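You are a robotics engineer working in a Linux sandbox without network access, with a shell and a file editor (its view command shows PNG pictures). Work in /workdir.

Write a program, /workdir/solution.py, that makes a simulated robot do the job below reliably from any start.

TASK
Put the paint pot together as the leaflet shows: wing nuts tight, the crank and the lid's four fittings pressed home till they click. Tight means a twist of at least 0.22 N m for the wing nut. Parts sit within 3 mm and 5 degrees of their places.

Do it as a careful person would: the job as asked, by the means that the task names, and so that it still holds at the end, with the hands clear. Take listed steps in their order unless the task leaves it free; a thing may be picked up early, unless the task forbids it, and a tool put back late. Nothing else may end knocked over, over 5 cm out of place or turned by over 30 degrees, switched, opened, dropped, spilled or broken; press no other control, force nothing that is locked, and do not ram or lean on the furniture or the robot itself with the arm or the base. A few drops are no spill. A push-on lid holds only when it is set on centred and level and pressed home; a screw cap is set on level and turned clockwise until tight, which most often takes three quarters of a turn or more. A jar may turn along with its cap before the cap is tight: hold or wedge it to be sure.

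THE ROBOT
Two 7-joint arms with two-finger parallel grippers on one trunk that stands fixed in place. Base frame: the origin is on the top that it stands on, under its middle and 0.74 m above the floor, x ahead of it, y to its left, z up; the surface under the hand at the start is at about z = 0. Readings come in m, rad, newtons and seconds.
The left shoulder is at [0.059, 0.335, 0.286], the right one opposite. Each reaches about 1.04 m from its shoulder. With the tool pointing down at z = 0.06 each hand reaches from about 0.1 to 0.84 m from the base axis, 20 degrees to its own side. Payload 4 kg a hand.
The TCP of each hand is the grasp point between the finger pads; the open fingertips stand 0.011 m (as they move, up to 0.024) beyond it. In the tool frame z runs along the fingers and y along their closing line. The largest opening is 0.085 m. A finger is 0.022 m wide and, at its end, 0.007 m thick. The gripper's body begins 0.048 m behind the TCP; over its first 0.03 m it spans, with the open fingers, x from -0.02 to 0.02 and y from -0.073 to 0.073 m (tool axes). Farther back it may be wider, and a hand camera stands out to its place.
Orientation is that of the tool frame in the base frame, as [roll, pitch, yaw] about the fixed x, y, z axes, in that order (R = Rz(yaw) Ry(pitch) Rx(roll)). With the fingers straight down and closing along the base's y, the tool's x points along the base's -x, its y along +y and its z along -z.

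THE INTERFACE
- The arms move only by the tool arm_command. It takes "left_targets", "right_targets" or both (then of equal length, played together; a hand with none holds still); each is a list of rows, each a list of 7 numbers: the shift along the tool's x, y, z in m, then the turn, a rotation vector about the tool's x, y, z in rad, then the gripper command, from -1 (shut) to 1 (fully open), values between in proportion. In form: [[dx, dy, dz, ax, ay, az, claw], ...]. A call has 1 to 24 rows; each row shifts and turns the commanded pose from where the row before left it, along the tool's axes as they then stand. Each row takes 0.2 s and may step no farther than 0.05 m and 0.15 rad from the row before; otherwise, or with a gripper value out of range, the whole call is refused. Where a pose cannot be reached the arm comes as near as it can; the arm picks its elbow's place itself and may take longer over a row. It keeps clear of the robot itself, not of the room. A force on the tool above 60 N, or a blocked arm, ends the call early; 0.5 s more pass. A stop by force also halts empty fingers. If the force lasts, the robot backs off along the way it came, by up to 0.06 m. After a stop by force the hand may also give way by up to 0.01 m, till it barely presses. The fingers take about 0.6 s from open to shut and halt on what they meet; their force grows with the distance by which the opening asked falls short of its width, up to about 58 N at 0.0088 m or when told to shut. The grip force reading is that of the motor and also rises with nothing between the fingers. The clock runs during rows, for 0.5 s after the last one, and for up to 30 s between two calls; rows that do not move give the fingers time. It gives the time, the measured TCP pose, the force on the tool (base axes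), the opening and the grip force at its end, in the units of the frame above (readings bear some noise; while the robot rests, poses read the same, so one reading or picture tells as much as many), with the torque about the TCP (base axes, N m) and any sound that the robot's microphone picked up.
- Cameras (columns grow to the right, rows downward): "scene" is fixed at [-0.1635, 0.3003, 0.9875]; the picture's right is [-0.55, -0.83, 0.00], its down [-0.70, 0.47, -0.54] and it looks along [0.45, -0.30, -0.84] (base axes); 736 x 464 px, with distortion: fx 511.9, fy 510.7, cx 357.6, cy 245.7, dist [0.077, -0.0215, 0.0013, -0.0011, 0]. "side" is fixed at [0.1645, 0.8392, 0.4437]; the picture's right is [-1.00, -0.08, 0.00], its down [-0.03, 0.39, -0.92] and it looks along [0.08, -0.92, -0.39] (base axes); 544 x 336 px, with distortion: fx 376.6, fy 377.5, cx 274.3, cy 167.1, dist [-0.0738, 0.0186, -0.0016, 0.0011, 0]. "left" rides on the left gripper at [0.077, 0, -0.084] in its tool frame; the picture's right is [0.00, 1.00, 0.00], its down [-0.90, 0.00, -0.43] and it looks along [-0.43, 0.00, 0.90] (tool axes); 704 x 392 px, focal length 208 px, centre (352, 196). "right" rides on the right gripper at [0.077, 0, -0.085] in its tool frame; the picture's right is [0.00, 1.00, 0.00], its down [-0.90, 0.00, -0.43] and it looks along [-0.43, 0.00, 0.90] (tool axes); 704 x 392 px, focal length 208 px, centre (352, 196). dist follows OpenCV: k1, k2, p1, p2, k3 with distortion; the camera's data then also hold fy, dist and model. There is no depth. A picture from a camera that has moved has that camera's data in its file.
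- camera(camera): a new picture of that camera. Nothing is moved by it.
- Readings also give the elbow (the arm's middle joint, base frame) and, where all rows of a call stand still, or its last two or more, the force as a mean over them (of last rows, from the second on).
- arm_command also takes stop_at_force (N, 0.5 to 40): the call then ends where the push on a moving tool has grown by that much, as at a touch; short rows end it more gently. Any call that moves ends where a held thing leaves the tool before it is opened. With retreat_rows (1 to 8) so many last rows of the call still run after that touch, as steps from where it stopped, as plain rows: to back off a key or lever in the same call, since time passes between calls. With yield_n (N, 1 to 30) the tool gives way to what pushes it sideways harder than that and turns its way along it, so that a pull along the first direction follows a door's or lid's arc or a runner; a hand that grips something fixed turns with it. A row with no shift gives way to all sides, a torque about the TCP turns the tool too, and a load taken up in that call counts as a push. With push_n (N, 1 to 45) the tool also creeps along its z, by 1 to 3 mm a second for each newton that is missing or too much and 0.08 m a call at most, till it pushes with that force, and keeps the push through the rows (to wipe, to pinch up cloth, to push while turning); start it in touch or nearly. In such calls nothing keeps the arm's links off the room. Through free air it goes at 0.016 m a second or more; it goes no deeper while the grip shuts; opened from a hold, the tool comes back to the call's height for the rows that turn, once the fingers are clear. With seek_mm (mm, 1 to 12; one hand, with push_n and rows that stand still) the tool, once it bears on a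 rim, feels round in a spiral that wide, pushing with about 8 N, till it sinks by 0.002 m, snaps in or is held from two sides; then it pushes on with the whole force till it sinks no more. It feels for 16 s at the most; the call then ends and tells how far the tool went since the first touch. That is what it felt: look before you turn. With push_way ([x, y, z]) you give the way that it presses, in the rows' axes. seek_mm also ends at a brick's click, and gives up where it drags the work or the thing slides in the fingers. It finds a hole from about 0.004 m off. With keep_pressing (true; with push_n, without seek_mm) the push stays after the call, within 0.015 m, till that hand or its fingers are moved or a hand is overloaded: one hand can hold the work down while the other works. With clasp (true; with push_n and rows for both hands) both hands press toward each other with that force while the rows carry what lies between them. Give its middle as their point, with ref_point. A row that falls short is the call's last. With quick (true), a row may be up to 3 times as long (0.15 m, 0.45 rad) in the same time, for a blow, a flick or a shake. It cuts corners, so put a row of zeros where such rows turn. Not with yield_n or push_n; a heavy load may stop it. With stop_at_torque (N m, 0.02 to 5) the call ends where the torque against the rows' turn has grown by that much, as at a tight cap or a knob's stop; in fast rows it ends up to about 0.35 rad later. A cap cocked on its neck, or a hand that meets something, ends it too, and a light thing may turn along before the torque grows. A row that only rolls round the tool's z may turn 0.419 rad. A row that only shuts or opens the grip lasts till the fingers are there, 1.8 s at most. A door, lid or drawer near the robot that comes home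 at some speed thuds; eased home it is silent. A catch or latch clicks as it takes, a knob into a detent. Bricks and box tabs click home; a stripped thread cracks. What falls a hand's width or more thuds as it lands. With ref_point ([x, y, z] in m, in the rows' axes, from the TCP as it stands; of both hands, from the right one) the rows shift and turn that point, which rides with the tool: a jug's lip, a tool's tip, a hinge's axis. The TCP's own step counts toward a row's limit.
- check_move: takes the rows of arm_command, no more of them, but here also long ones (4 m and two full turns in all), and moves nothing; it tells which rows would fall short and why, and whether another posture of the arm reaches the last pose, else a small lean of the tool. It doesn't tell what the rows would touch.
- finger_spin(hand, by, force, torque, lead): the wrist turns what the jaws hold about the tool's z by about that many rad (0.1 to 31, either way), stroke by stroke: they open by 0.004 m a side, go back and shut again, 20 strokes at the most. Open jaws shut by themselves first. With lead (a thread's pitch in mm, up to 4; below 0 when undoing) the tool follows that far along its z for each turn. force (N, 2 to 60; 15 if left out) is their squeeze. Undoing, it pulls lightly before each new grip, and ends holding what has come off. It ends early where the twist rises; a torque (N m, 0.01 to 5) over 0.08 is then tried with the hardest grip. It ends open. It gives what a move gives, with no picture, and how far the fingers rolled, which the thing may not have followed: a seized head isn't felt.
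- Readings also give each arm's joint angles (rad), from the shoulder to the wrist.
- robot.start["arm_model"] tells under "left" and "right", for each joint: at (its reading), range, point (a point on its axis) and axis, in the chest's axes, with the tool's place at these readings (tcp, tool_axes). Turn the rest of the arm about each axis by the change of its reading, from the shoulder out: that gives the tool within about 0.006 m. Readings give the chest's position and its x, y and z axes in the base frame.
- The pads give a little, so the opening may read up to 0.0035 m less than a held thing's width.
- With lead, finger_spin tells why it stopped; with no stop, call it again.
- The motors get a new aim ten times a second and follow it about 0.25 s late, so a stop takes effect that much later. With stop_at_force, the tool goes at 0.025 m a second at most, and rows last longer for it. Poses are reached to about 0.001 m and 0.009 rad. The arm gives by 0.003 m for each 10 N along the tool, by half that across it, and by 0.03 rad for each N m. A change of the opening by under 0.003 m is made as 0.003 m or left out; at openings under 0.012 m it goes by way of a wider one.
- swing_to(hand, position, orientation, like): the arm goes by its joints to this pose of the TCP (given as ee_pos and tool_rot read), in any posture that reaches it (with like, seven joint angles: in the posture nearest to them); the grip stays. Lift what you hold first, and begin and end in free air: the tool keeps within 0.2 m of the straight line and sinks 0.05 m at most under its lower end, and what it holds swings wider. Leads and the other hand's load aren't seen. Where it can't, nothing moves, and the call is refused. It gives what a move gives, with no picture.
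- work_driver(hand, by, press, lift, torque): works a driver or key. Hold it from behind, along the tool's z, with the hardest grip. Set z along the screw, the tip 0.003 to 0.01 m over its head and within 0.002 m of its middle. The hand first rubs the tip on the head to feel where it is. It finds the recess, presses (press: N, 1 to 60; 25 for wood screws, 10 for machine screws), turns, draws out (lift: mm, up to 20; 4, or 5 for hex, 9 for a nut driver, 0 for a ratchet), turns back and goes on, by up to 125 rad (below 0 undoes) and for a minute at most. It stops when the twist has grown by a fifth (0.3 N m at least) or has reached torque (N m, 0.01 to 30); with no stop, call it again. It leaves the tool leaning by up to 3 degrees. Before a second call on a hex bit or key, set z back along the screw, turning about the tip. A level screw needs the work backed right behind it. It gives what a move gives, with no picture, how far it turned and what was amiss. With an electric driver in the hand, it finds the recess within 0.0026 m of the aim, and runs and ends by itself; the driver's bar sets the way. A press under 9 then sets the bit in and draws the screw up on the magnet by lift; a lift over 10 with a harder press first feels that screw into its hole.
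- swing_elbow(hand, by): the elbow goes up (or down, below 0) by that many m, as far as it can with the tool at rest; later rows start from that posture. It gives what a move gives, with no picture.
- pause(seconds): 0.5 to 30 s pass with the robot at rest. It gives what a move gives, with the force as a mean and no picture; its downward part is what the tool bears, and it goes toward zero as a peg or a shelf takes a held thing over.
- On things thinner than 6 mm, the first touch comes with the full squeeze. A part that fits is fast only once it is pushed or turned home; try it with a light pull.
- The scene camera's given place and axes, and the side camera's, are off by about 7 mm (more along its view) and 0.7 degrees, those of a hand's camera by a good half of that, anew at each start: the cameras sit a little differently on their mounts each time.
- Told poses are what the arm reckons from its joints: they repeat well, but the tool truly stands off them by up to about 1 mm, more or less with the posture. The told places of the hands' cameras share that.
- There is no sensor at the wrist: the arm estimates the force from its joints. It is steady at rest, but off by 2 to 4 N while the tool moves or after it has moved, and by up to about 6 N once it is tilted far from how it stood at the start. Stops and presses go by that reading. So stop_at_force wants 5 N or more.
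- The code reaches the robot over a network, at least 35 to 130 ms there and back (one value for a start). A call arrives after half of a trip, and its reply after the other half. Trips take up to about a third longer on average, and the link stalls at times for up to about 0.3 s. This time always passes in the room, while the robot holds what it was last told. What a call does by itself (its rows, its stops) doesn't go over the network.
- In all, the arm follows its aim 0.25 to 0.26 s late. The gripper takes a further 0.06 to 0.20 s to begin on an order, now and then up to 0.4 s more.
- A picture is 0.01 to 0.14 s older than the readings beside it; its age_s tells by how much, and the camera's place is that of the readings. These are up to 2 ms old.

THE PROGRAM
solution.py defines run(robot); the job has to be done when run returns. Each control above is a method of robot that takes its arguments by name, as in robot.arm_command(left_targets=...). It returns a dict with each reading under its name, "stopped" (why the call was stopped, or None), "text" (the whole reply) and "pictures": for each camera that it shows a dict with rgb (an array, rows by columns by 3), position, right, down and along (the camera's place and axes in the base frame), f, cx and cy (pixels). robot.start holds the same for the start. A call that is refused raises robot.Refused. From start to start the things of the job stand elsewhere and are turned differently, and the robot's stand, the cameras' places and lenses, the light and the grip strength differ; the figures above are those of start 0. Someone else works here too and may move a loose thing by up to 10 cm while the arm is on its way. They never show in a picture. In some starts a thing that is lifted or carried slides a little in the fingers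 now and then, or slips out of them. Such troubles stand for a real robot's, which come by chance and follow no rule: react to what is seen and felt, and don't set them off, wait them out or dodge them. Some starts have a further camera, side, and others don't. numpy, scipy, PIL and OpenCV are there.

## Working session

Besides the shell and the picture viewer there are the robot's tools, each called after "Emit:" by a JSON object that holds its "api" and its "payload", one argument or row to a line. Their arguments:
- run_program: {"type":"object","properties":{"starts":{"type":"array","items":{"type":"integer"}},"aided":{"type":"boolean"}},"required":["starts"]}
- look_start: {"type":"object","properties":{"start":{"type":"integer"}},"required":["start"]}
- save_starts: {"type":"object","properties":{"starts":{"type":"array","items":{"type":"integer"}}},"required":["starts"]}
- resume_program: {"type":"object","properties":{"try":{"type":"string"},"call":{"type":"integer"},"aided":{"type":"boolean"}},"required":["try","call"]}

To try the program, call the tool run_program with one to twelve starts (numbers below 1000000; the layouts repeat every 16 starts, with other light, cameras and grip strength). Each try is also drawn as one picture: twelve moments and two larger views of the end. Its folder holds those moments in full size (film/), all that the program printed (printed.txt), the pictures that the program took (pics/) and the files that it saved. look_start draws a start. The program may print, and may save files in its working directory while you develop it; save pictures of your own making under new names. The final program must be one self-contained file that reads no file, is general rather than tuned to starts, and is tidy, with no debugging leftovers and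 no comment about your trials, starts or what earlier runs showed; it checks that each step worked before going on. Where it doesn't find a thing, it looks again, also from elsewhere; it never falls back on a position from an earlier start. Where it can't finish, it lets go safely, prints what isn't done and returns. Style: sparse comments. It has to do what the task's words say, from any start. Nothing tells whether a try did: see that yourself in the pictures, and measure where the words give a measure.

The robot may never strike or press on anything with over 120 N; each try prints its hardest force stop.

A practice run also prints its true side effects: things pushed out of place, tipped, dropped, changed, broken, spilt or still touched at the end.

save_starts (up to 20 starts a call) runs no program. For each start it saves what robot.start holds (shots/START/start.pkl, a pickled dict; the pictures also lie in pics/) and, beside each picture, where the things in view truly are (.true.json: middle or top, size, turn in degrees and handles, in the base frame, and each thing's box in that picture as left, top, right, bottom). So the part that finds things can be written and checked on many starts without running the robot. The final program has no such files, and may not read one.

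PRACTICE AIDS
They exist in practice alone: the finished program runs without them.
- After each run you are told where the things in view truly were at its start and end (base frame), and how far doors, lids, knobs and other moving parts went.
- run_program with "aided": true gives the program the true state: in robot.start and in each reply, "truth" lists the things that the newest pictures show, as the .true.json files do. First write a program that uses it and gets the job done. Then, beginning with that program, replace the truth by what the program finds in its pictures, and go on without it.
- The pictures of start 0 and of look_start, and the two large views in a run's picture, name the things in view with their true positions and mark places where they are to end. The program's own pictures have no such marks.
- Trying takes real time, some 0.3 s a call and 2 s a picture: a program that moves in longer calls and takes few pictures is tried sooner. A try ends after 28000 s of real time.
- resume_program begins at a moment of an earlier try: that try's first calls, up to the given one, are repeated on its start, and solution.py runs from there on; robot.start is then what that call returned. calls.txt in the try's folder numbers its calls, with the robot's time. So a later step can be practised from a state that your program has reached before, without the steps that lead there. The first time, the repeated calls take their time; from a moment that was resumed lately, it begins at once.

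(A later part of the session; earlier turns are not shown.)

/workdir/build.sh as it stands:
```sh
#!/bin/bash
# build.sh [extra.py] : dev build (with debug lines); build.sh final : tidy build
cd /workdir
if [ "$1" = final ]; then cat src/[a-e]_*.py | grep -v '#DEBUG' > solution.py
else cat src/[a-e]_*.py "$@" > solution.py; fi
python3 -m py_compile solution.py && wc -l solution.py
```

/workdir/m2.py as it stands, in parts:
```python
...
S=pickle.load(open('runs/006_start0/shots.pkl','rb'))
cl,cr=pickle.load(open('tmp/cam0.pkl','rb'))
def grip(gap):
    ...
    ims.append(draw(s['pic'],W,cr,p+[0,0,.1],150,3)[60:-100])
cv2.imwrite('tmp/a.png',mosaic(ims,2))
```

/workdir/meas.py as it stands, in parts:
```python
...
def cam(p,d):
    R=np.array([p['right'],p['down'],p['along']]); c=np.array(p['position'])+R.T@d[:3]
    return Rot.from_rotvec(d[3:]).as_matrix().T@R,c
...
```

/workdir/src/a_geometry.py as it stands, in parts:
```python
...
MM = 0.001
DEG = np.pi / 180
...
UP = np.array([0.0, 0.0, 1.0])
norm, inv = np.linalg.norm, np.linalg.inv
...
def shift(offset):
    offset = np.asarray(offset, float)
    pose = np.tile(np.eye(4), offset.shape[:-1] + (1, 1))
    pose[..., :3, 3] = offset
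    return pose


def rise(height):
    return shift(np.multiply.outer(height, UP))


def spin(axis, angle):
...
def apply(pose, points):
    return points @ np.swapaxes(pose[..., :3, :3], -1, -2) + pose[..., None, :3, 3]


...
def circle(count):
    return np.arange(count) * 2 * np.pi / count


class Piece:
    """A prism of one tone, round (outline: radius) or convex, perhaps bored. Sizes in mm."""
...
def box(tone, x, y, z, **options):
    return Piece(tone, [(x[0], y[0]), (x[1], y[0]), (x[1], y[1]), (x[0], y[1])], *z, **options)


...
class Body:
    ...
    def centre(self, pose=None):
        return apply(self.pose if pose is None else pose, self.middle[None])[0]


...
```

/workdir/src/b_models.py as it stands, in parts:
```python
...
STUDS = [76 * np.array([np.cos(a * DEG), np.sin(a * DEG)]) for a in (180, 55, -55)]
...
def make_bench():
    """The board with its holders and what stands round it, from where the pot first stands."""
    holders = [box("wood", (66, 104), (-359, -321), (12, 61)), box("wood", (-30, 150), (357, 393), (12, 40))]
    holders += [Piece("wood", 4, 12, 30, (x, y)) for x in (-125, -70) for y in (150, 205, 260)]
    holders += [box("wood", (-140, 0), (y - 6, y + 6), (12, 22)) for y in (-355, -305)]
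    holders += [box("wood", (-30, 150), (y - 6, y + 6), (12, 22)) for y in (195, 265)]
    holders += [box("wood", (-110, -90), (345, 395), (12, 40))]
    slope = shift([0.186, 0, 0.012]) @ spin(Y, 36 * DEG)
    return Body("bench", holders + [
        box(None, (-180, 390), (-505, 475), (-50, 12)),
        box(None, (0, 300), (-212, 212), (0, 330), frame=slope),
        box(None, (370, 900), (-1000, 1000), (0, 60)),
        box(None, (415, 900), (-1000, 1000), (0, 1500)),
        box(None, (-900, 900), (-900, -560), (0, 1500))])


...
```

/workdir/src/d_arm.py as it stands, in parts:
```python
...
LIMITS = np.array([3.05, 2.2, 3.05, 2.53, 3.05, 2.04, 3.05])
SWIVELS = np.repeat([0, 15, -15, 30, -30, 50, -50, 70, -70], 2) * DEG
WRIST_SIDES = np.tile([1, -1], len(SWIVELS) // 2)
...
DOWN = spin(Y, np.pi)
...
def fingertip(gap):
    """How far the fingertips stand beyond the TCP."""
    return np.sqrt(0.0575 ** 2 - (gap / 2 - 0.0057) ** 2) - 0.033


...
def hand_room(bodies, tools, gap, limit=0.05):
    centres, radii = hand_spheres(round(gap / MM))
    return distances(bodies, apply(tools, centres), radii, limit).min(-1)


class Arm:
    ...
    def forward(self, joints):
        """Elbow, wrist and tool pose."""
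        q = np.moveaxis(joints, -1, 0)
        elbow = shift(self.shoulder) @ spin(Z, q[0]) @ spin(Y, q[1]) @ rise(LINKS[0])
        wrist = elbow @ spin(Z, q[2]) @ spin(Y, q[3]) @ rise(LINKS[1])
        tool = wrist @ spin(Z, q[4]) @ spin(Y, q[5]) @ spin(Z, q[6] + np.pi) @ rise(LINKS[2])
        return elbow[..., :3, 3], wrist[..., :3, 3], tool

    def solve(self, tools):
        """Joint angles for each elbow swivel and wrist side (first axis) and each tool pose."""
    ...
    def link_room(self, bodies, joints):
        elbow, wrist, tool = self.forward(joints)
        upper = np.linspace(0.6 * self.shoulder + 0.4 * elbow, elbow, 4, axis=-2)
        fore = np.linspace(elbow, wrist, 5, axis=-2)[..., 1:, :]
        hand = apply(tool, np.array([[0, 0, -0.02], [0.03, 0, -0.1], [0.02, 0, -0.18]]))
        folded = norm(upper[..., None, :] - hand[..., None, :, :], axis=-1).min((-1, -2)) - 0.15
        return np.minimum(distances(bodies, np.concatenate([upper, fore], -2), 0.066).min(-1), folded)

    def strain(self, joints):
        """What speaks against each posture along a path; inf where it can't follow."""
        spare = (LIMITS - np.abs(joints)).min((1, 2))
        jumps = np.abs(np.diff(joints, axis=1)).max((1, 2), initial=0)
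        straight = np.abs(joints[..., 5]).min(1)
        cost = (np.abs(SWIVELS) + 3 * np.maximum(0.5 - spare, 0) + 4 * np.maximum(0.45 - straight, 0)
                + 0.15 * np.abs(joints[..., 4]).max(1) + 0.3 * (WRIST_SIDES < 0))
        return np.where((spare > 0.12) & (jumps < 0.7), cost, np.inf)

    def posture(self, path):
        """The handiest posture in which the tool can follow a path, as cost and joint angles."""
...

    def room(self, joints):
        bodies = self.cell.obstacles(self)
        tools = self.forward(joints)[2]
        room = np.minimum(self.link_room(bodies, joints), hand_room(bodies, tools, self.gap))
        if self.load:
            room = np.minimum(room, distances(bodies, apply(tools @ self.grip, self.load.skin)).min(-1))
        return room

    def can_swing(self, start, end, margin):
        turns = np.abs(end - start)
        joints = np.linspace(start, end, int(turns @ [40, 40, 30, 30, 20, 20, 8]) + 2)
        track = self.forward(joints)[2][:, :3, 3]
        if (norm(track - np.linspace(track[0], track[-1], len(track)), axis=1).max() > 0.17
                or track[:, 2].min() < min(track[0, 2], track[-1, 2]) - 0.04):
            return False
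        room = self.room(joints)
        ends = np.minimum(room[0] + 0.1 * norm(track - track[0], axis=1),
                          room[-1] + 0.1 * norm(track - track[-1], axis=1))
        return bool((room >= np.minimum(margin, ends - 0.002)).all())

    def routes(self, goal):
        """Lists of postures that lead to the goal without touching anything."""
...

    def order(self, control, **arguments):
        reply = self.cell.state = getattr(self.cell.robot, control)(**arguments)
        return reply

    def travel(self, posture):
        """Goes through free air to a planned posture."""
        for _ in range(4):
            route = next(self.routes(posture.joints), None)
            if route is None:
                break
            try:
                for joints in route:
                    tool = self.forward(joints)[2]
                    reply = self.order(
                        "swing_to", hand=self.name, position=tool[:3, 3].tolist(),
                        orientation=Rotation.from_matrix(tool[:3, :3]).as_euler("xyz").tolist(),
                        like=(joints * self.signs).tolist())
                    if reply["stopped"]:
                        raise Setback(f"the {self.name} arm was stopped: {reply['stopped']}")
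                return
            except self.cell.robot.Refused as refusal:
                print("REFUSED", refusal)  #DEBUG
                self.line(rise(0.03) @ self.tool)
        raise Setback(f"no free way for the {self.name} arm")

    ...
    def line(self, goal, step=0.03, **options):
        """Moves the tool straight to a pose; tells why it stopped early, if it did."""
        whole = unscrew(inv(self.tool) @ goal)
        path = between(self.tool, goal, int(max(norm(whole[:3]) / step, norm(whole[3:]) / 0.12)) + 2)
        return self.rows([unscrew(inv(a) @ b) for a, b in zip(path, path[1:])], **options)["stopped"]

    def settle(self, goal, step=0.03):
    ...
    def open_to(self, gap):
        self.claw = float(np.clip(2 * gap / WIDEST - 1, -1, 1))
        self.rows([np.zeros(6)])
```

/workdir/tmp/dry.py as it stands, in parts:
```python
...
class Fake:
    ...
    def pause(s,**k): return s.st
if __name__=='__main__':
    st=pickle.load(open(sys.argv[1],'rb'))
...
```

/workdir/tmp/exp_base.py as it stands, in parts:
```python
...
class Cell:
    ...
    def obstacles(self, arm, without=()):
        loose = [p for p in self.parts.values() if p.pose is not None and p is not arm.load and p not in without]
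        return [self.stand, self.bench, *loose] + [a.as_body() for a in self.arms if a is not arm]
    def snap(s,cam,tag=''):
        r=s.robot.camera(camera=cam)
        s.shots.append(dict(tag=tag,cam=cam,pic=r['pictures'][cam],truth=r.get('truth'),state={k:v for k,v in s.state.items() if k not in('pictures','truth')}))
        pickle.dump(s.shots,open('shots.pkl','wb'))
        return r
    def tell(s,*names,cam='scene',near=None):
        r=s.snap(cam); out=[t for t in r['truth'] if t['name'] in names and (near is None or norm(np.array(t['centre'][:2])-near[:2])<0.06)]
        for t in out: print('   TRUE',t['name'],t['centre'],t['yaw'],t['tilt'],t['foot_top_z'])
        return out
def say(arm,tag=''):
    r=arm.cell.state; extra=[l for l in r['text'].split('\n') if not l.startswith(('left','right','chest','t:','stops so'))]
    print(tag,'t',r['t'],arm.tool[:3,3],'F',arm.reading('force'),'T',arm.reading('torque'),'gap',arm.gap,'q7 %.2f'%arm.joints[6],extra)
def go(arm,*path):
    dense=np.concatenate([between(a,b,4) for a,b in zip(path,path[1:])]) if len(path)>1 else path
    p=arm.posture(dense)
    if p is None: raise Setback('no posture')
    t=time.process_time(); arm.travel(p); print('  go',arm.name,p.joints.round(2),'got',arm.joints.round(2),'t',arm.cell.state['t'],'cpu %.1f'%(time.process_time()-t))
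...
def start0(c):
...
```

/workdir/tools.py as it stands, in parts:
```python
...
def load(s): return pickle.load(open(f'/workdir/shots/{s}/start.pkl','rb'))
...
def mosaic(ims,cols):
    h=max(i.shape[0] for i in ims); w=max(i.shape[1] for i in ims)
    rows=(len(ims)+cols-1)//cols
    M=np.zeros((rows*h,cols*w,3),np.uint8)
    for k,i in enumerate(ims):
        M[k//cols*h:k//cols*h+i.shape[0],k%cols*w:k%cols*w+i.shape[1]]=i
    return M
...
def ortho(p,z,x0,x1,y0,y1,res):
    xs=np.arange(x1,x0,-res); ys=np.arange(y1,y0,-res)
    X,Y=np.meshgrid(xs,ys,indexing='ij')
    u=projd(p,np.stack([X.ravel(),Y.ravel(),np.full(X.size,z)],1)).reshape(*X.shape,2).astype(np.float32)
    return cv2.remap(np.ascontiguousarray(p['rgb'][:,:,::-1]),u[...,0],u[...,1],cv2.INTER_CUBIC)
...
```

View /workdir/runs/011_start0/film.png

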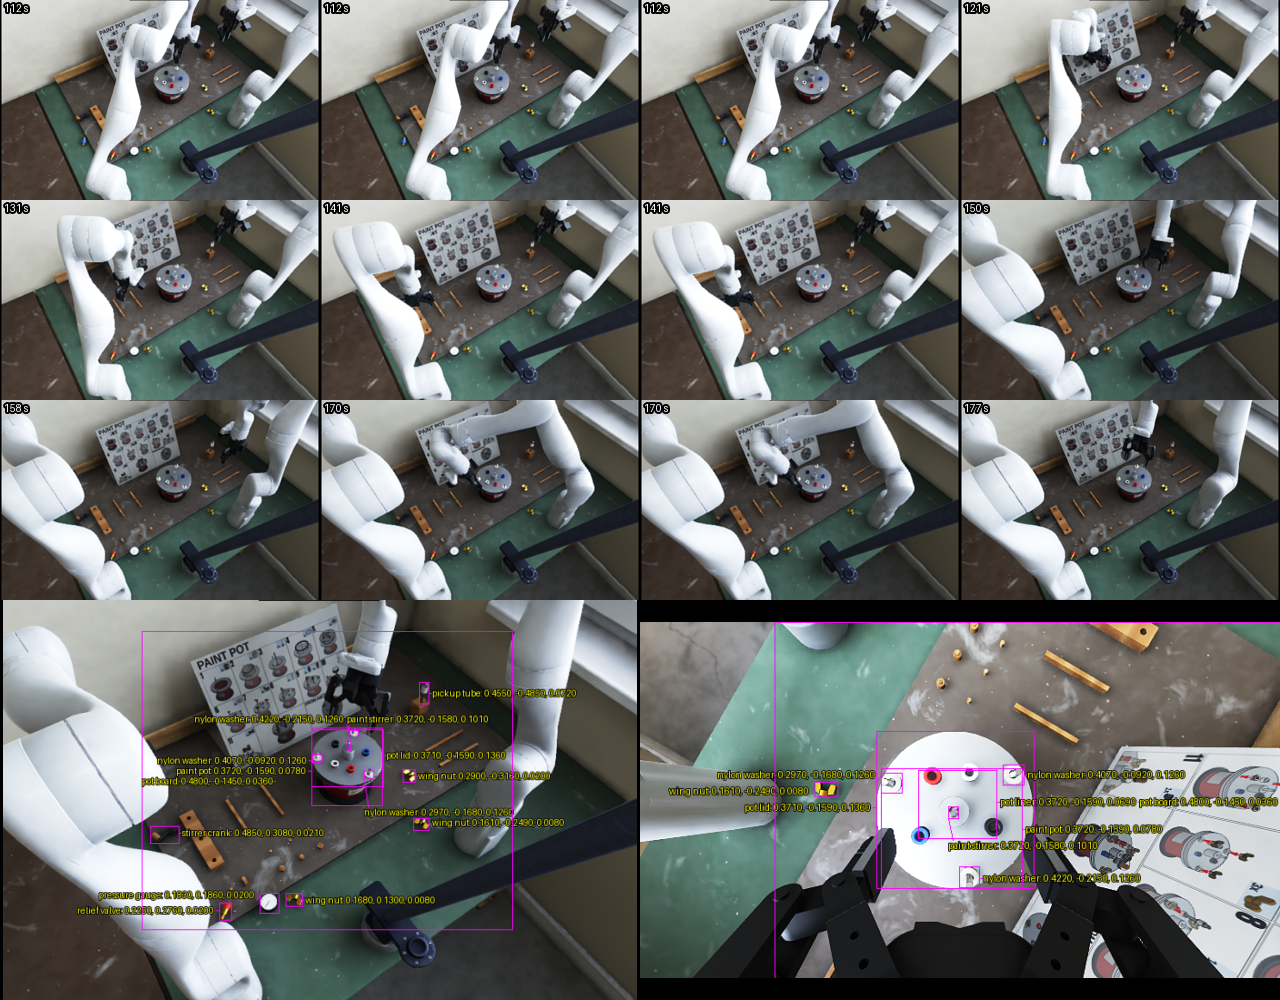

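```bash
cd /workdir && python3 - <<'E'
import re
s=open('src/d_arm.py').read()
a=s.index('    def can_swing'); b=s.index('    def order(')
s=s[:a]+'''    def route(self, goal, margin=0.025):
        """Postures that lead to the goal, in swings that touch nothing."""
        start = self.joints
        ends = self.forward(np.array([start, goal]))[2]
        end_room = self.room(np.array([start, goal]))

        def free(a, b):
            joints = np.linspace(a, b, int(np.abs(b - a) @ [40, 40, 30, 30, 20, 20, 8]) + 2)
            track = self.forward(joints)[2][:, :3, 3]
            if (norm(track - np.linspace(track[0], track[-1], len(track)), axis=1).max() > 0.17
                    or track[:, 2].min() < min(track[0, 2], track[-1, 2]) - 0.04):
                return False
            near_ends = end_room - 0.002 + 0.1 * norm(track[:, None] - ends[:, :3, 3], axis=2)
            return (self.room(joints) >= np.minimum(margin, near_ends.min(1))).all()

        if end_room[1] < 0.003:
            return None
        if free(start, goal):
            return [goal]
        lifted = []
        for joints, tool in zip((start, goal), ends):
            options = self.solve(rise([0.04, 0.1, 0.18, 0.26]) @ tool)
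            nearest = np.abs(options - joints).sum(2).argmin(0)
            lifted.append([q for q in options[nearest, range(4)] if (np.abs(q) < LIMITS - 0.05).all()])
        vias = [[q] for q in lifted[0] + lifted[1]] + [list(pair) for pair in product(*lifted)]
        vias.sort(key=lambda via: np.abs(np.diff([start, *via, goal], axis=0)).max(1).sum() + len(via))
        middles = (start + goal) / 2 + self.cell.random.normal(size=(100, 7)) * 0.4
        middles = middles[(np.abs(middles) < LIMITS - 0.1).all(1) & (middles[:, 3] > 0.3)]
        for middle in middles[self.room(middles) > 0.045]:
            vias += [[middle], lifted[0][1:2] + [middle] + lifted[1][1:2]]
        for via in vias:
            if all(map(free, [start, *via], [*via, goal])):
                return via + [goal]
        return None

'''+s[b:]
s=s.replace('route = next(self.routes(posture.joints), None)','route = self.route(posture.joints)')
open('src/d_arm.py','w').write(s)
E
cat > tmp/v.py <<'E'
import sys; sys.path.insert(0,'/workdir')
from tools import *
from meas import cam
C=pickle.load(open('tmp/cam0.pkl','rb')); print(C)
S=pickle.load(open('runs/011_start0/shots.pkl','rb'))
def fix(s):
    p=dict(s['pic']); R,c=cam(p,C[s['cam']]); p['right'],p['down'],p['along']=R; p['position']=c; return p
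def o(i,z,x0,x1,y0,y1,res=0.0005):
    im=ortho(fix(S[i]),z,x0,x1,y0,y1,res)
    for v in np.arange(-0.5,0.5,0.02):
        r=int(round((x1-0.37-v)/res)); c=int(round((y1+0.145-v)/res))
        cv2.putText(im,'%d'%round(v*1000),(2,r+4),0,0.35,(0,255,255),1); cv2.putText(im,'%d'%round(v*1000),(c-12,10),0,0.35,(0,255,255),1)
        for w in np.arange(-0.5,0.5,0.02): cv2.circle(im,(int(round((y1+0.145-w)/res)),r),1,(0,255,255),-1)
    return im
if __name__=='__main__':
    cv2.imwrite('tmp/a.png',mosaic([o(0,0.022,0.22,0.54,-0.04,0.3),o(4,0.022,0.22,0.54,-0.04,0.3),o(3,0.022,0.22,0.54,-0.04,0.3),o(8,0.022,0.19,0.51,-0.62,-0.28)],2))
E
python3 tmp/v.py
```

```text
(array([ 0.0066, -0.0001, -0.0013, -0.0003,  0.007 ,  0.0025]), array([-0.0003,  0.003 , -0.0052,  0.0033,  0.0029, -0.0016]))Traceback (most recent call last):
  File "/workdir/tmp/v.py", line 16, in <module>
    cv2.imwrite('tmp/a.png',mosaic([o(0,0.022,0.22,0.54,-0.04,0.3),o(4,0.022,0.22,0.54,-0.04,0.3),o(3,0.022,0.22,0.54,-0.04,0.3),o(8,0.022,0.19,0.51,-0.62,-0.28)],2))
                                    ~^^^^^^^^^^^^^^^^^^^^^^^^^^^^^
  File "/workdir/tmp/v.py", line 9, in o
    im=ortho(fix(S[i]),z,x0,x1,y0,y1,res)
             ~~~^^^^^^
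  File "/workdir/tmp/v.py", line 7, in fix
    p=dict(s['pic']); R,c=cam(p,C[s['cam']]); p['right'],p['down'],p['along']=R; p['position']=c; return p
                                ~^^^^^^^^^^
TypeError: tuple indices must be integers or slices, not str
```

View /workdir/tmp/a.png

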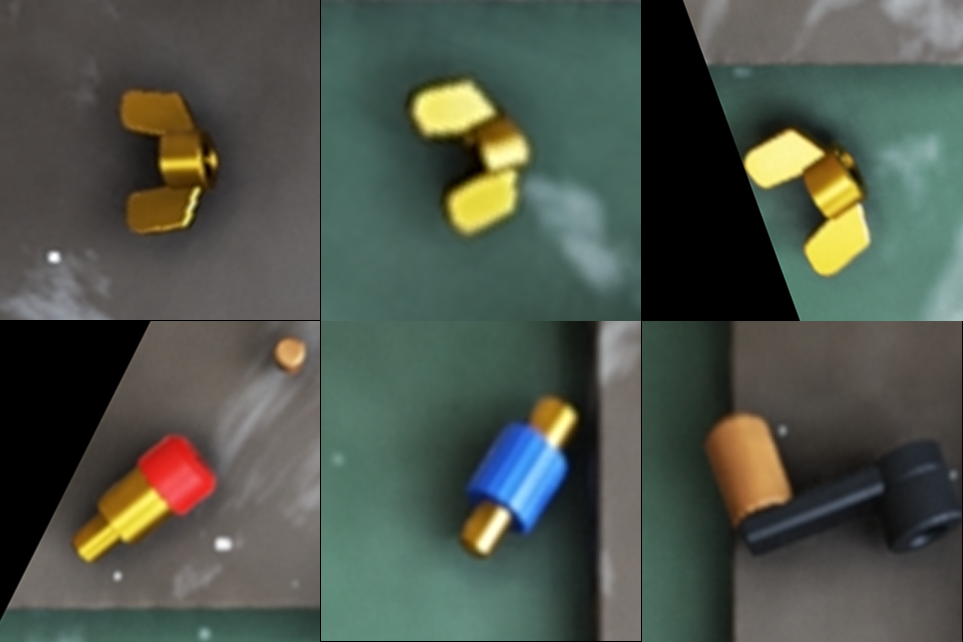

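```bash
cd /workdir && sed -i "s/C\[s\['cam'\]\]/C[int(s['cam']=='right')]/" tmp/v.py && python3 tmp/v.py
```

```text
(array([ 0.0066, -0.0001, -0.0013, -0.0003,  0.007 ,  0.0025]), array([-0.0003,  0.003 , -0.0052,  0.0033,  0.0029, -0.0016]))
```

View /workdir/tmp/a.png

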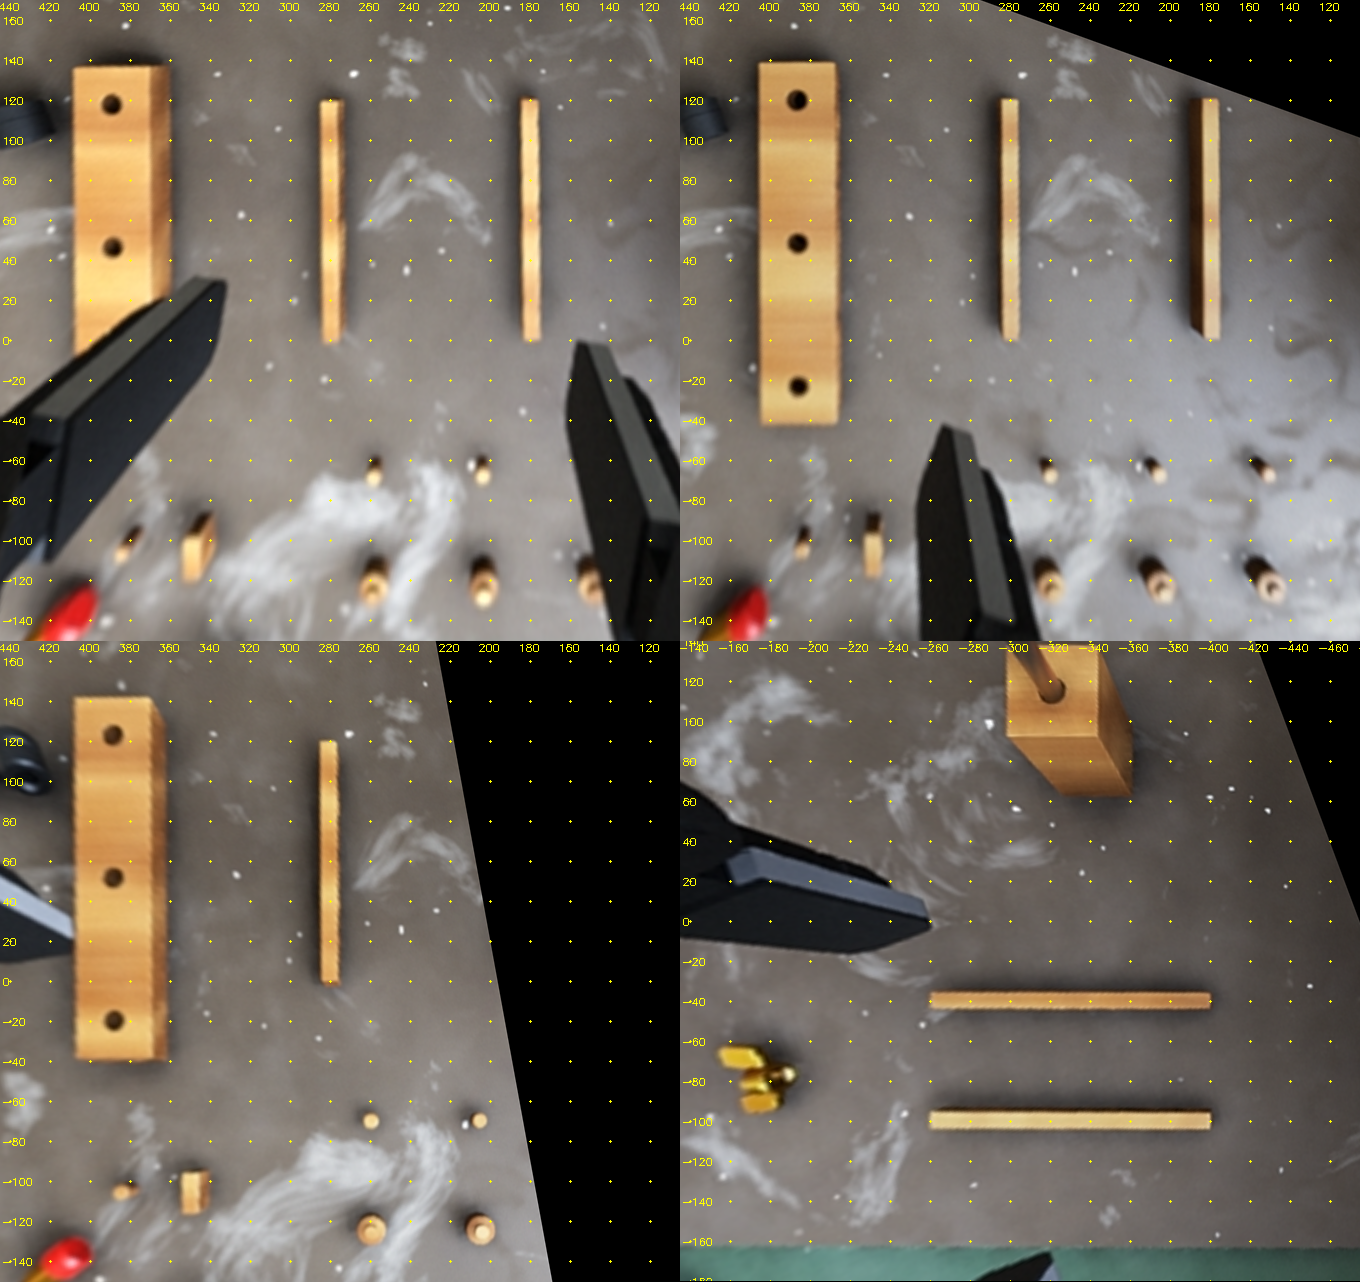

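```bash
cd /workdir && python3 - <<'E'
s=open('src/b_models.py').read()
a=s.index('    holders = [box'); b=s.index('    slope = ')
s=s[:a]+'''    holders = [box("wood", (66.5, 103.5), (-358.5, -321.5), (12, 61)),
               box("wood", (-38, 138), (367, 403), (12, 28)),
               box("wood", (-115, -95), (342, 350), (12, 34)), Piece("wood", 3.3, 12, 28, (-105, 382))]
    for y in (150, 205, 260):
        holders += [Piece("wood", 3.3, 12, 22, (-70, y)), Piece("wood", 7, 12, 21, (-125, y)),
                    Piece("wood", 3.3, 21, 28, (-125, y))]
    holders += [box("wood", (x - 4, x + 4), (-400, -260), (12, 22)) for x in (-100, -40)]
    holders += [box("wood", (0, 120), (y - 4, y + 4), (12, 22)) for y in (180, 280)]
'''+s[b:]
s=s.replace('(-180, 390), (-505, 475)','(-170, 390), (-505, 475)')
open('src/b_models.py','w').write(s)
s=open('src/d_arm.py').read()
a=s.index('    def strain'); b=s.index('    def room(')
s=s[:a]+'''    def posture(self, paths, costs=0.0):
        """Picks the tool path, and the posture at its start, that the arm follows most easily."""
        paths = np.asarray(paths)
        joints = self.solve(paths.reshape(-1, 4, 4)).reshape(len(SWIVELS), *paths.shape[:2], 7)
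        spare = (LIMITS - np.abs(joints)).min((2, 3))
        jumps = np.abs(np.diff(joints, axis=2)).max((2, 3), initial=0)
        cost = (costs + (np.abs(SWIVELS) + 0.3 * (WRIST_SIDES < 0))[:, None]
                + 3 * np.maximum(0.5 - spare, 0) + 4 * np.maximum(0.45 - np.abs(joints[..., 5]).min(2), 0)
                + 0.15 * np.abs(joints[..., 4]).max(2) + 0.15 * np.abs(joints[:, :, 0] - self.joints).max(2))
        usable = np.argwhere((spare > 0.12) & (jumps < 0.7))
        usable = usable[np.argsort(cost[tuple(usable.T)])]
        for first in range(0, len(usable), 30):
            batch = usable[first:first + 30]
            room = self.link_room(self.cell.obstacles(self), joints[tuple(batch.T)]).min(1)
            for option, index in batch[room > 0.02][:1]:
                return SimpleNamespace(arm=self, cost=cost[option, index], index=index,
                                       joints=joints[option, index, 0], path=paths[index])
        return None

'''+s[b:]
open('src/d_arm.py','w').write(s)
E
cat > src/d_plan.py <<'E'


# ---------------------------------------------------------------- choosing grasps

PAD_SPOTS = np.array(list(product((0, 4, -4, 7, -7), (13, 9, 6, 4, 2.5))))
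PAD_COSTS = np.abs(PAD_SPOTS[:, 0]) / 12 + 2.5 / PAD_SPOTS[:, 1]
STEEPEST = 62 * DEG


def tilt(tools):
    return np.arccos(np.clip(-tools[..., 2, 2], -1, 1))


def grasp_at(cell, part, contact, width, arm):
    """The best ways to put the fingers round a contact (a frame between the pads, on the part)."""
    others = cell.obstacles(arm, without=[part])
    offsets = np.c_[-PAD_SPOTS[:, 0], 0 * PAD_COSTS, PAD_SPOTS[:, 1]] * MM - fingertip(width) * UP
    grasps = contact @ shift(offsets)
    tools = part.pose @ grasps
    fit = np.flatnonzero(hand_room(others, tools, width, 0.002) > 0.0006)
    options = []
    ways = [UP] if tilt(tools[0]) < 0.2 else [UP, -tools[0, :3, 2]]
    for (detour, way), side in product(enumerate(ways), (0.008, 0.004)):
        if not len(fit) or len(options) > 3:
            break
        opening = width + 2 * side
        paths = shift(np.outer([0.085, 0.06, 0.04, 0.02, 0.007, 0], way)) @ tools[fit, None]
        room = hand_room(others, paths, opening, 0.008)
        own = hand_room([part], paths[:, 3:], opening, 0.002).min(1)
        spare = room[:, :-1].min(1)
        cost = PAD_COSTS[fit] + 200 * np.maximum(0.006 - spare, 0) + 60 * (0.008 - side) + 0.3 * detour
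        for k in np.flatnonzero((room[:, -1] > 0.0006) & (own > 0.001) & (spare > 0.0025)):
            options.append(SimpleNamespace(cost=cost[k], grasp=grasps[fit[k]], width=width,
                                           opening=opening, path=paths[k, [0, 2, 5]]))
    return sorted(options, key=lambda option: option.cost)[:4]


def release_at(cell, part, grasp, width, target, arm):
    """The best way to set a held part on one of the target's seats."""
    heights = np.linspace(target.hover, target.early, 4)
    paths = rise(heights) @ (target.seats @ grasp)[:, None]
    others = cell.obstacles(arm, without=[part])
    costs = np.zeros(len(paths)) + target.costs
    for gap in (width, width + 0.006):
        room = hand_room(others, paths, gap, 0.008)
        lifted = hand_room(others, rise(0.005) @ paths[:, -1], gap, 0.008)
        spare = np.minimum(room[:, :-1].min(1), lifted)
        costs += np.where((room[:, -1] > 0.0005) & (spare > 0.0025), 100 * np.maximum(0.006 - spare, 0), np.inf)
    free = np.flatnonzero(np.isfinite(costs))
    posture = arm.posture(paths[free], costs[free]) if len(free) else None
    if posture:
        posture.seat = target.seats[free[posture.index]]
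    return posture


def plan_move(cell, part, target, enough=0.0):
    """An arm and a grasp that take the part from where it is to the target, or None."""
    holds = [(shift(np.array(point) * MM) @ spin(Z, angle - np.pi / 2) @ DOWN, width * MM)
             for point, width, angle in part.holds]
    contacts = (np.array([frame for frame, _ in holds])[:, None] @ spin(Y, circle(24))).reshape(-1, 4, 4)
    widths = np.repeat([width for _, width in holds], 24)
    taken, put = part.pose @ contacts, target.seats[0] @ contacts
    costs = 0.9 * (tilt(taken) ** 2 + tilt(put) ** 2) + 5 * np.abs(taken[:, 2, 1])
    usable = (tilt(taken) < STEEPEST) & (tilt(put) < STEEPEST + 0.3) & (np.abs(taken[:, 2, 1]) < 0.45)
    best = None
    for arm in sorted(cell.arms, key=lambda arm: norm(arm.shoulder - part.centre())):
        order = np.flatnonzero(usable)
        reach = (np.abs(arm.solve(taken[order] @ rise(-0.01))) < LIMITS - 0.1).all(2).any(0) if len(order) else []
        for k in sorted(order[reach], key=costs.__getitem__):
            if best and (best.cost < costs[k] + 0.9 or best.cost < enough):
                break
            for option in grasp_at(cell, part, contacts[k], widths[k], arm):
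                pick = arm.posture([option.path])
                if pick is None:
                    break
                place = release_at(cell, part, option.grasp, option.width, target, arm)
                if place:
                    cost = costs[k] + option.cost + pick.cost + place.cost
                    if best is None or cost < best.cost:
                        best = SimpleNamespace(**{**vars(option), "cost": cost}, arm=arm, pick=pick, place=place)
                    break
    return best
E
python3 - <<'E'
s=open('/workdir/tmp/exp_base.py').read()
s=s.replace("p=arm.posture(dense)","p=arm.posture([dense])")
s+='''
def tgt(seat,hover=0.035,early=0.0,n=24): return SimpleNamespace(seats=seat@spin(Z,circle(n)),costs=0.0,hover=hover,early=early)
def park(c,arm): go(arm,shift([0.38,0.36*arm.side,0.33])@spin(Z,1.57*arm.side)@DOWN)
def show(m): print('  plan',m and (m.arm.name,'cost %.2f'%m.cost,'tilt',np.degrees([tilt(m.path[0]),tilt(m.place.path[0])]).round(),'open',m.opening,m.pick.joints.round(2),m.place.joints.round(2)))
def take(c,part,m):
    a=m.arm; o=[x for x in c.arms if x is not a][0]
    a.open_to(m.opening); a.travel(m.pick); c.snap(a.name,'pre '+part.name); a.settle(m.path[1]); a.settle(m.path[2],0.01); c.snap(a.name,'at '+part.name)
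    a.open_to(0); say(a,'gripped'); a.load,a.grip=part,inv(a.tool)@part.pose; c.snap(a.name,'held '+part.name); a.settle(m.path[0]); c.snap(a.name,'lifted '+part.name)
def put(c,part,m,depth=0.0):
    a=m.arm; a.travel(m.place); g=m.place.seat@inv(a.grip); a.settle(rise(0.01)@g); a.line(rise(-depth)@g,0.004,stop_at_force=6); say(a,'put'); let_go(c,part,m)
def let_go(c,part,m,up=0.06):
    a=m.arm; part.pose=a.tool@a.grip; a.open_to(m.width+0.008); a.load=None; a.settle(rise(up)@a.tool)
def staged(c,part,final,spot=(0.43,0.09)):
    rest=shift(-part.centre()*[1,1,0])@part.pose; rest=rise(0.012-apply(rest,part.corners)[:,2].min())@rest; was=part.pose; res=[]
    for a in circle(12):
        part.pose=shift([*spot,0])@spin(Z,a)@rest; m=plan_move(c,part,final,enough=99)
        if m: res.append((m.cost,part.pose))
    part.pose=was; res.sort(key=lambda r:r[0]); print('  stage options',[round(r[0],1) for r in res])
    m=plan_move(c,part,SimpleNamespace(seats=np.array([r[1] for r in res]),costs=np.array([r[0] for r in res]),hover=0.06,early=0.001)); show(m)
    take(c,part,m); put(c,part,m)
def fetch(c,part,final):
    t=time.process_time(); m=plan_move(c,part,final); show(m); print('  cpu %.1f'%(time.process_time()-t))
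    if m is None: staged(c,part,final); m=plan_move(c,part,final); show(m)
    o=[x for x in c.arms if x is not m.arm][0]
    if abs(o.tool[1,3])<0.34: park(c,o)
    take(c,part,m); m.arm.travel(m.place); return m
'''
open('/workdir/tmp/exp_base.py','w').write(s)
E
cat > tmp/e1.py <<'E'
def run(robot):
    c=Cell(robot); P=start0(c); L,R=c.arms; park(c,L)
    part=c.parts['nut 2']; stud=P+np.r_[STUDS[0]*MM,0.144]
    m=fetch(c,part,tgt(shift(stud-UP*0.003))); a=m.arm
    g=m.place.seat@inv(a.grip); a.settle(rise(0.008)@g); c.snap(a.name,'over'); say(a,'over'); c.tell('wing nut',near=stud)
    a.line(rise(-0.008)@g,0.002,stop_at_force=6); say(a,'down'); c.snap(a.name,'on'); c.tell('wing nut',near=stud)
    a.open_to(0.048); say(a,'open'); c.tell('wing nut',near=stud); a.load=None; a.settle(rise(0.06)@a.tool); c.snap(a.name,'after'); c.tell('wing nut',near=stud)
E
./build.sh tmp/exp_base.py tmp/e1.py && python3 tmp/dry.py runs/008_start0/shots.pkl
```

```text
653 solution.pyTraceback (most recent call last):
  File "/workdir/tmp/dry.py", line 29, in <module>
    S.run(Fake(st))
    ~~~~~^^^^^^^^^^
  File "/workdir/solution.py", line 648, in run
    c=Cell(robot); P=start0(c); L,R=c.arms; park(c,L)
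                                            ~~~~^^^^^
  File "/workdir/solution.py", line 623, in park
    def park(c,arm): go(arm,shift([0.38,0.36*arm.side,0.33])@spin(Z,1.57*arm.side)@DOWN)
                     ~~^^^^^^^^^^^^^^^^^^^^^^^^^^^^^^^^^^^^^^^^^^^^^^^^^^^^^^^^^^^^^^^^^
  File "/workdir/solution.py", line 607, in go
    t=time.process_time(); arm.travel(p); print('  go',arm.name,p.joints.round(2),'got',arm.joints.round(2),'t',arm.cell.state['t'],'cpu %.1f'%(time.process_time()-t))
                           ~~~~~~~~~~^^^
  File "/workdir/solution.py", line 466, in travel
    raise Setback(f"no free way for the {self.name} arm")
solution.Setback: no free way for the left arm
```

```bash
cd /workdir && cat > tmp/t.py <<'E'
import sys; sys.path.insert(0,'/workdir'); sys.path.insert(0,'/workdir/tmp')
from dry import *
from solution import *
st=pickle.load(open('runs/008_start0/shots.pkl','rb'))[-1]['state']
c=Cell(Fake(st)); start0(c); L=c.arms[0]
p=L.posture([[shift([0.38,0.36,0.33])@spin(Z,1.57)@DOWN]]); print(p.joints)
q=np.linspace(L.joints,p.joints,12); T=L.forward(q)[2]; print(np.c_[T[:,:3,3],L.room(q),L.link_room(c.obstacles(L),q)])
print([(b.name,hand_room([b],T,0.03).min().round(3)) for b in c.obstacles(L)])
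E
python3 tmp/t.py
```

```text
[ 0.0935  0.0341 -0.      1.7517  0.      1.3558  1.6651]
[[ 0.4156 -0.2052  0.2079  0.0234  0.0234]
 [ 0.4519 -0.1513  0.2297  0.0221  0.0221]
 [ 0.48   -0.094   0.2496  0.0217  0.0217]
 [ 0.4996 -0.0346  0.2677  0.0222  0.0222]
 [ 0.5105  0.0254  0.2837  0.0237  0.0237]
 [ 0.5128  0.0848  0.2975  0.0261  0.0261]
 [ 0.507   0.1421  0.3091  0.0293  0.0293]
 [ 0.4935  0.1962  0.3183  0.0332  0.0332]
 [ 0.473   0.2459  0.325   0.0372  0.0372]
 [ 0.4465  0.2903  0.3292  0.0402  0.0402]
 [ 0.4152  0.3285  0.3309  0.0422  0.0422]
 [ 0.38    0.36    0.33    0.0432  0.0432]]
[('stand', np.float64(0.05)), ('bench', np.float64(0.05)), ('pot', np.float64(0.042)), ('lid', np.float64(0.049)), ('stirrer', np.float64(0.05)), ('tube', np.float64(0.05)), ('coupler', np.float64(0.05)), ('valve', np.float64(0.05)), ('gauge', np.float64(0.05)), ('crank', np.float64(0.05)), ('washer 1', np.float64(0.05)), ('nut 1', np.float64(0.05)), ('washer 2', np.float64(0.05)), ('nut 2', np.float64(0.05)), ('washer 3', np.float64(0.05)), ('nut 3', np.float64(0.05)), ('right', np.float64(0.05))]
```

```bash
cd /workdir && sed -i 's/np.linspace(0.6 \* self.shoulder + 0.4 \* elbow, elbow, 4, axis=-2)/np.linspace(0.45 * self.shoulder + 0.55 * elbow, elbow, 3, axis=-2)/' src/d_arm.py && ./build.sh tmp/exp_base.py tmp/e1.py && python3 tmp/dry.py runs/008_start0/shots.pkl
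```

```text
653 solution.py
  go left [ 0.09  0.03 -0.    1.75  0.    1.36  1.67] got [ 0.09  0.03 -0.    1.75  0.    1.36  1.67] t 115.4 cpu 0.0
  plan ('left', 'cost 3.66', 'tilt', array([30., 60.]), 'open', np.float64(0.053), array([-0.93,  0.74, -0.8 ,  1.91,  1.49,  0.61,  1.65]), array([-0.54,  0.68, -0.  ,  1.87, -1.27,  1.13,  2.47]))
  cpu 0.6
gripped t 125.3 [ 0.157  -0.2374  0.0265] F [ 0.7  1.8 -0.1] T [-0.27  0.15  0.17] gap 0.0 q7 1.31 []
over t 136.3 [ 0.3033 -0.129   0.1721] F [ 0.7  1.8 -0.1] T [-0.27  0.15  0.17] gap 0.0 q7 2.55 []
down t 138.6 [ 0.3033 -0.129   0.1561] F [ 0.7  1.8 -0.1] T [-0.27  0.15  0.17] gap 0.0 q7 2.59 []
open t 139.3 [ 0.3033 -0.129   0.1561] F [ 0.7  1.8 -0.1] T [-0.27  0.15  0.17] gap 0.048 q7 2.59 []
```

Emit:
{"api": "resume_program", "payload": {
  "try": "008_start0",
  "call": 98,
  "aided": true
}}

```text
start 0: the program crashed; ended at 131 s after 15 calls; force stops 0; side effects: none; picture: runs/012_start0/film.png
truly, at the start (base frame, m): pot liner middle [0.455, -0.345, 0.061], turned -90.0 degrees; paint stirrer middle [0.161, -0.068, 0.077], turned -130.0 degrees; lid gasket middle [0.3, -0.475, 0.025], turned -90.0 degrees; pot lid middle [0.43, 0.085, 0.04], turned -90.0 degrees; nylon washer middle [0.245, 0.005, 0.023], turned -90.0 degrees; nylon washer middle [0.245, 0.06, 0.023], turned -90.0 degrees; nylon washer middle [0.245, 0.115, 0.023], turned -90.0 degrees; wing nut middle [0.292, -0.316, 0.02], turned -177.0 degrees; wing nut middle [0.161, -0.249, 0.008], turned -161.0 degrees; wing nut middle [0.168, 0.13, 0.008], turned -146.0 degrees; pressure gauge middle [0.183, 0.186, 0.02], turned -109.0 degrees; relief valve middle [0.227, 0.278, 0.02], turned 128.0 degrees;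 air coupler middle [0.365, 0.355, 0.009], turned 57.0 degrees; pickup tube middle [0.455, -0.485, 0.072], turned -90.0 degrees; stirrer crank middle [0.485, 0.308, 0.021], turned 110.0 degrees; paint pot middle [0.37, -0.145, 0.078], turned -90.0 degrees
truly, at the end (base frame, m): paint stirrer middle [0.37, -0.145, 0.101], turned -134.0 degrees; pot lid middle [0.371, -0.144, 0.136], turned -90.0 degrees; nylon washer middle [0.294, -0.144, 0.126], turned -90.0 degrees; nylon washer middle [0.414, -0.083, 0.126], turned -91.0 degrees; nylon washer middle [0.414, -0.207, 0.126], turned -92.0 degrees; wing nut middle [0.29, -0.316, 0.02], turned -177.0 degrees; wing nut middle [0.154, -0.228, 0.007], turned -143.0 degrees; wing nut middle [0.168, 0.13, 0.008], turned -146.0 degrees; pressure gauge middle [0.183, 0.186, 0.02], turned -109.0 degrees; relief valve middle [0.225, 0.276, 0.02], turned -156.0 degrees; air coupler middle [0.365, 0.355, 0.009], turned 57.0 degrees; pickup tube middle [0.455, -0.485, 0.072], turned -90.0 degrees; stirrer crank middle [0.485, 0.308, 0.021], turned 110.0 degrees; paint pot middle [0.37, -0.145, 0.078], turned -90.0 degrees; pot board middle [0.48, -0.145, 0.036], turned -90.0 degrees; leaflet middle [0.652, -0.145, 0.145], turned -90.0 degrees
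  go left [ 0.09  0.03 -0.    1.75  0.    1.36  1.67] got [ 0.04  0.03  0.07  1.76 -0.01  1.35  1.68] t 115.2 cpu 0.0
  plan ('left', 'cost 3.66', 'tilt', array([30., 60.]), 'open', np.float64(0.053), array([-0.93,  0.74, -0.8 ,  1.91,  1.49,  0.61,  1.65]), array([-0.54,  0.68, -0.  ,  1.87, -1.27,  1.13,  2.47]))
  cpu 0.3
gripped t 130.0 [ 0.1566 -0.2379  0.0272] F [-2.2  1.4  0.7] T [-0.25 -0.28 -0.09] gap 0.0369 q7 1.30 []
Traceback (most recent call last):
  File "solution.py", line 650, in run
    m=fetch(c,part,tgt(shift(stud-UP*0.003))); a=m.arm
  File "solution.py", line 646, in fetch
    take(c,part,m); m.arm.travel(m.place); return m
    ~~~~^^^^^^^^^^
  File "solution.py", line 628, in take
    a.open_to(0); say(a,'gripped'); a.load,a.grip=part,inv(a.tool)@part.pose; c.snap(a.name,'held '+part.name); a.settle(m.path[0]); c.snap(a.name,'lifted '+part.name)
                                                                                                                ~~~~~~~~^^^^^^^^^^^
  File "solution.py", line 487, in settle
    raise Setback(f"the {self.name} hand fell short: {stopped}")
<run_path>.Setback: the left hand fell short: stopped in row 3 (left hand): the held thing left the tool; the commanded pose is now the measured one
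```

```bash
cd /workdir && cat > tmp/sh.py <<'E'
import sys; sys.path.insert(0,'/workdir')
from tools import *
# sh.py run [first last] : crops round the TCP of hand pictures
S=pickle.load(open(f'/workdir/runs/{sys.argv[1]}/shots.pkl','rb')); ims=[]
S=[(i,s) for i,s in enumerate(S) if s['cam'] in('left','right')]
if len(sys.argv)>2: S=[x for x in S if int(sys.argv[2])<=x[0]<=int(sys.argv[3])]
for i,s in S:
    im=cv2.resize(np.ascontiguousarray(s['pic']['rgb'][150:330,262:442,::-1]),None,fx=2.2,fy=2.2,interpolation=cv2.INTER_CUBIC); cv2.putText(im,f"{i} {s['tag']}",(4,16),0,0.55,(0,255,255),1); ims.append(im)
cv2.imwrite('/workdir/tmp/a.png',mosaic(ims,min(4,len(ims))))
E
python3 tmp/sh.py 012_start0
```

```text
(no output)
```

View /workdir/tmp/a.png

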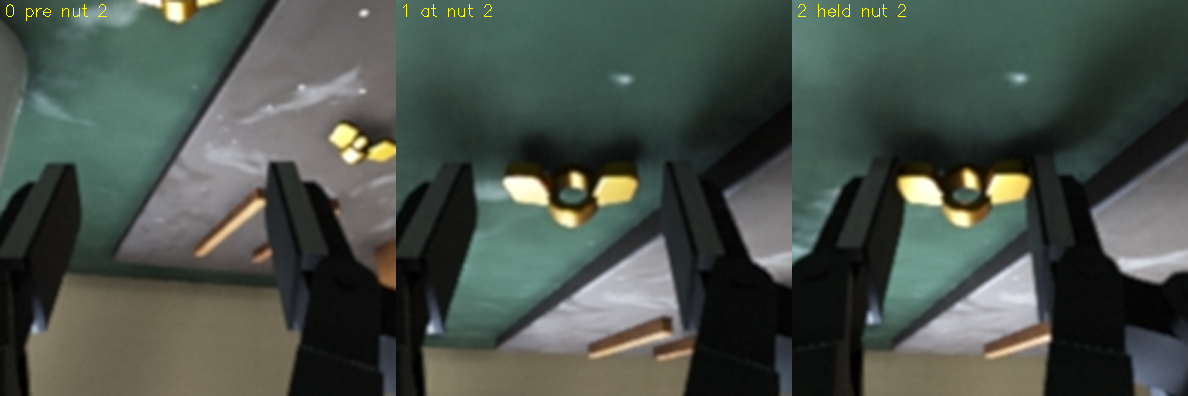

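```bash
cd /workdir && tail -9 runs/012_start0/calls.txt; cat > tmp/e1.py <<'E'
def run(robot):
    c=Cell(robot); P=start0(c); L,R=c.arms; a=L; part=c.parts['nut 2']; X0=part.centre()
    print(a.gap, apply(inv(a.tool)@part.pose,np.array([[0,0,0.018]]))*1000, fingertip(0.037))
    a.claw=-1
    for k in range(8):
        print(a.line(rise(0.008)@a.tool,0.008)); say(a); c.snap('left'); c.tell('wing nut',near=X0,cam='left')
    a.order('pause',seconds=5); say(a); c.tell('wing nut',near=X0,cam='left')
E
./build.sh tmp/exp_base.py tmp/e1.py
```

```text
105 125.0 s arm_command
106 125.7 s arm_command
107 127.3 s arm_command
108 128.0 s arm_command
109 128.8 s arm_command
110 128.8 s camera
111 130.0 s arm_command
112 130.0 s camera
113 131.2 s arm_command
653 solution.py
```

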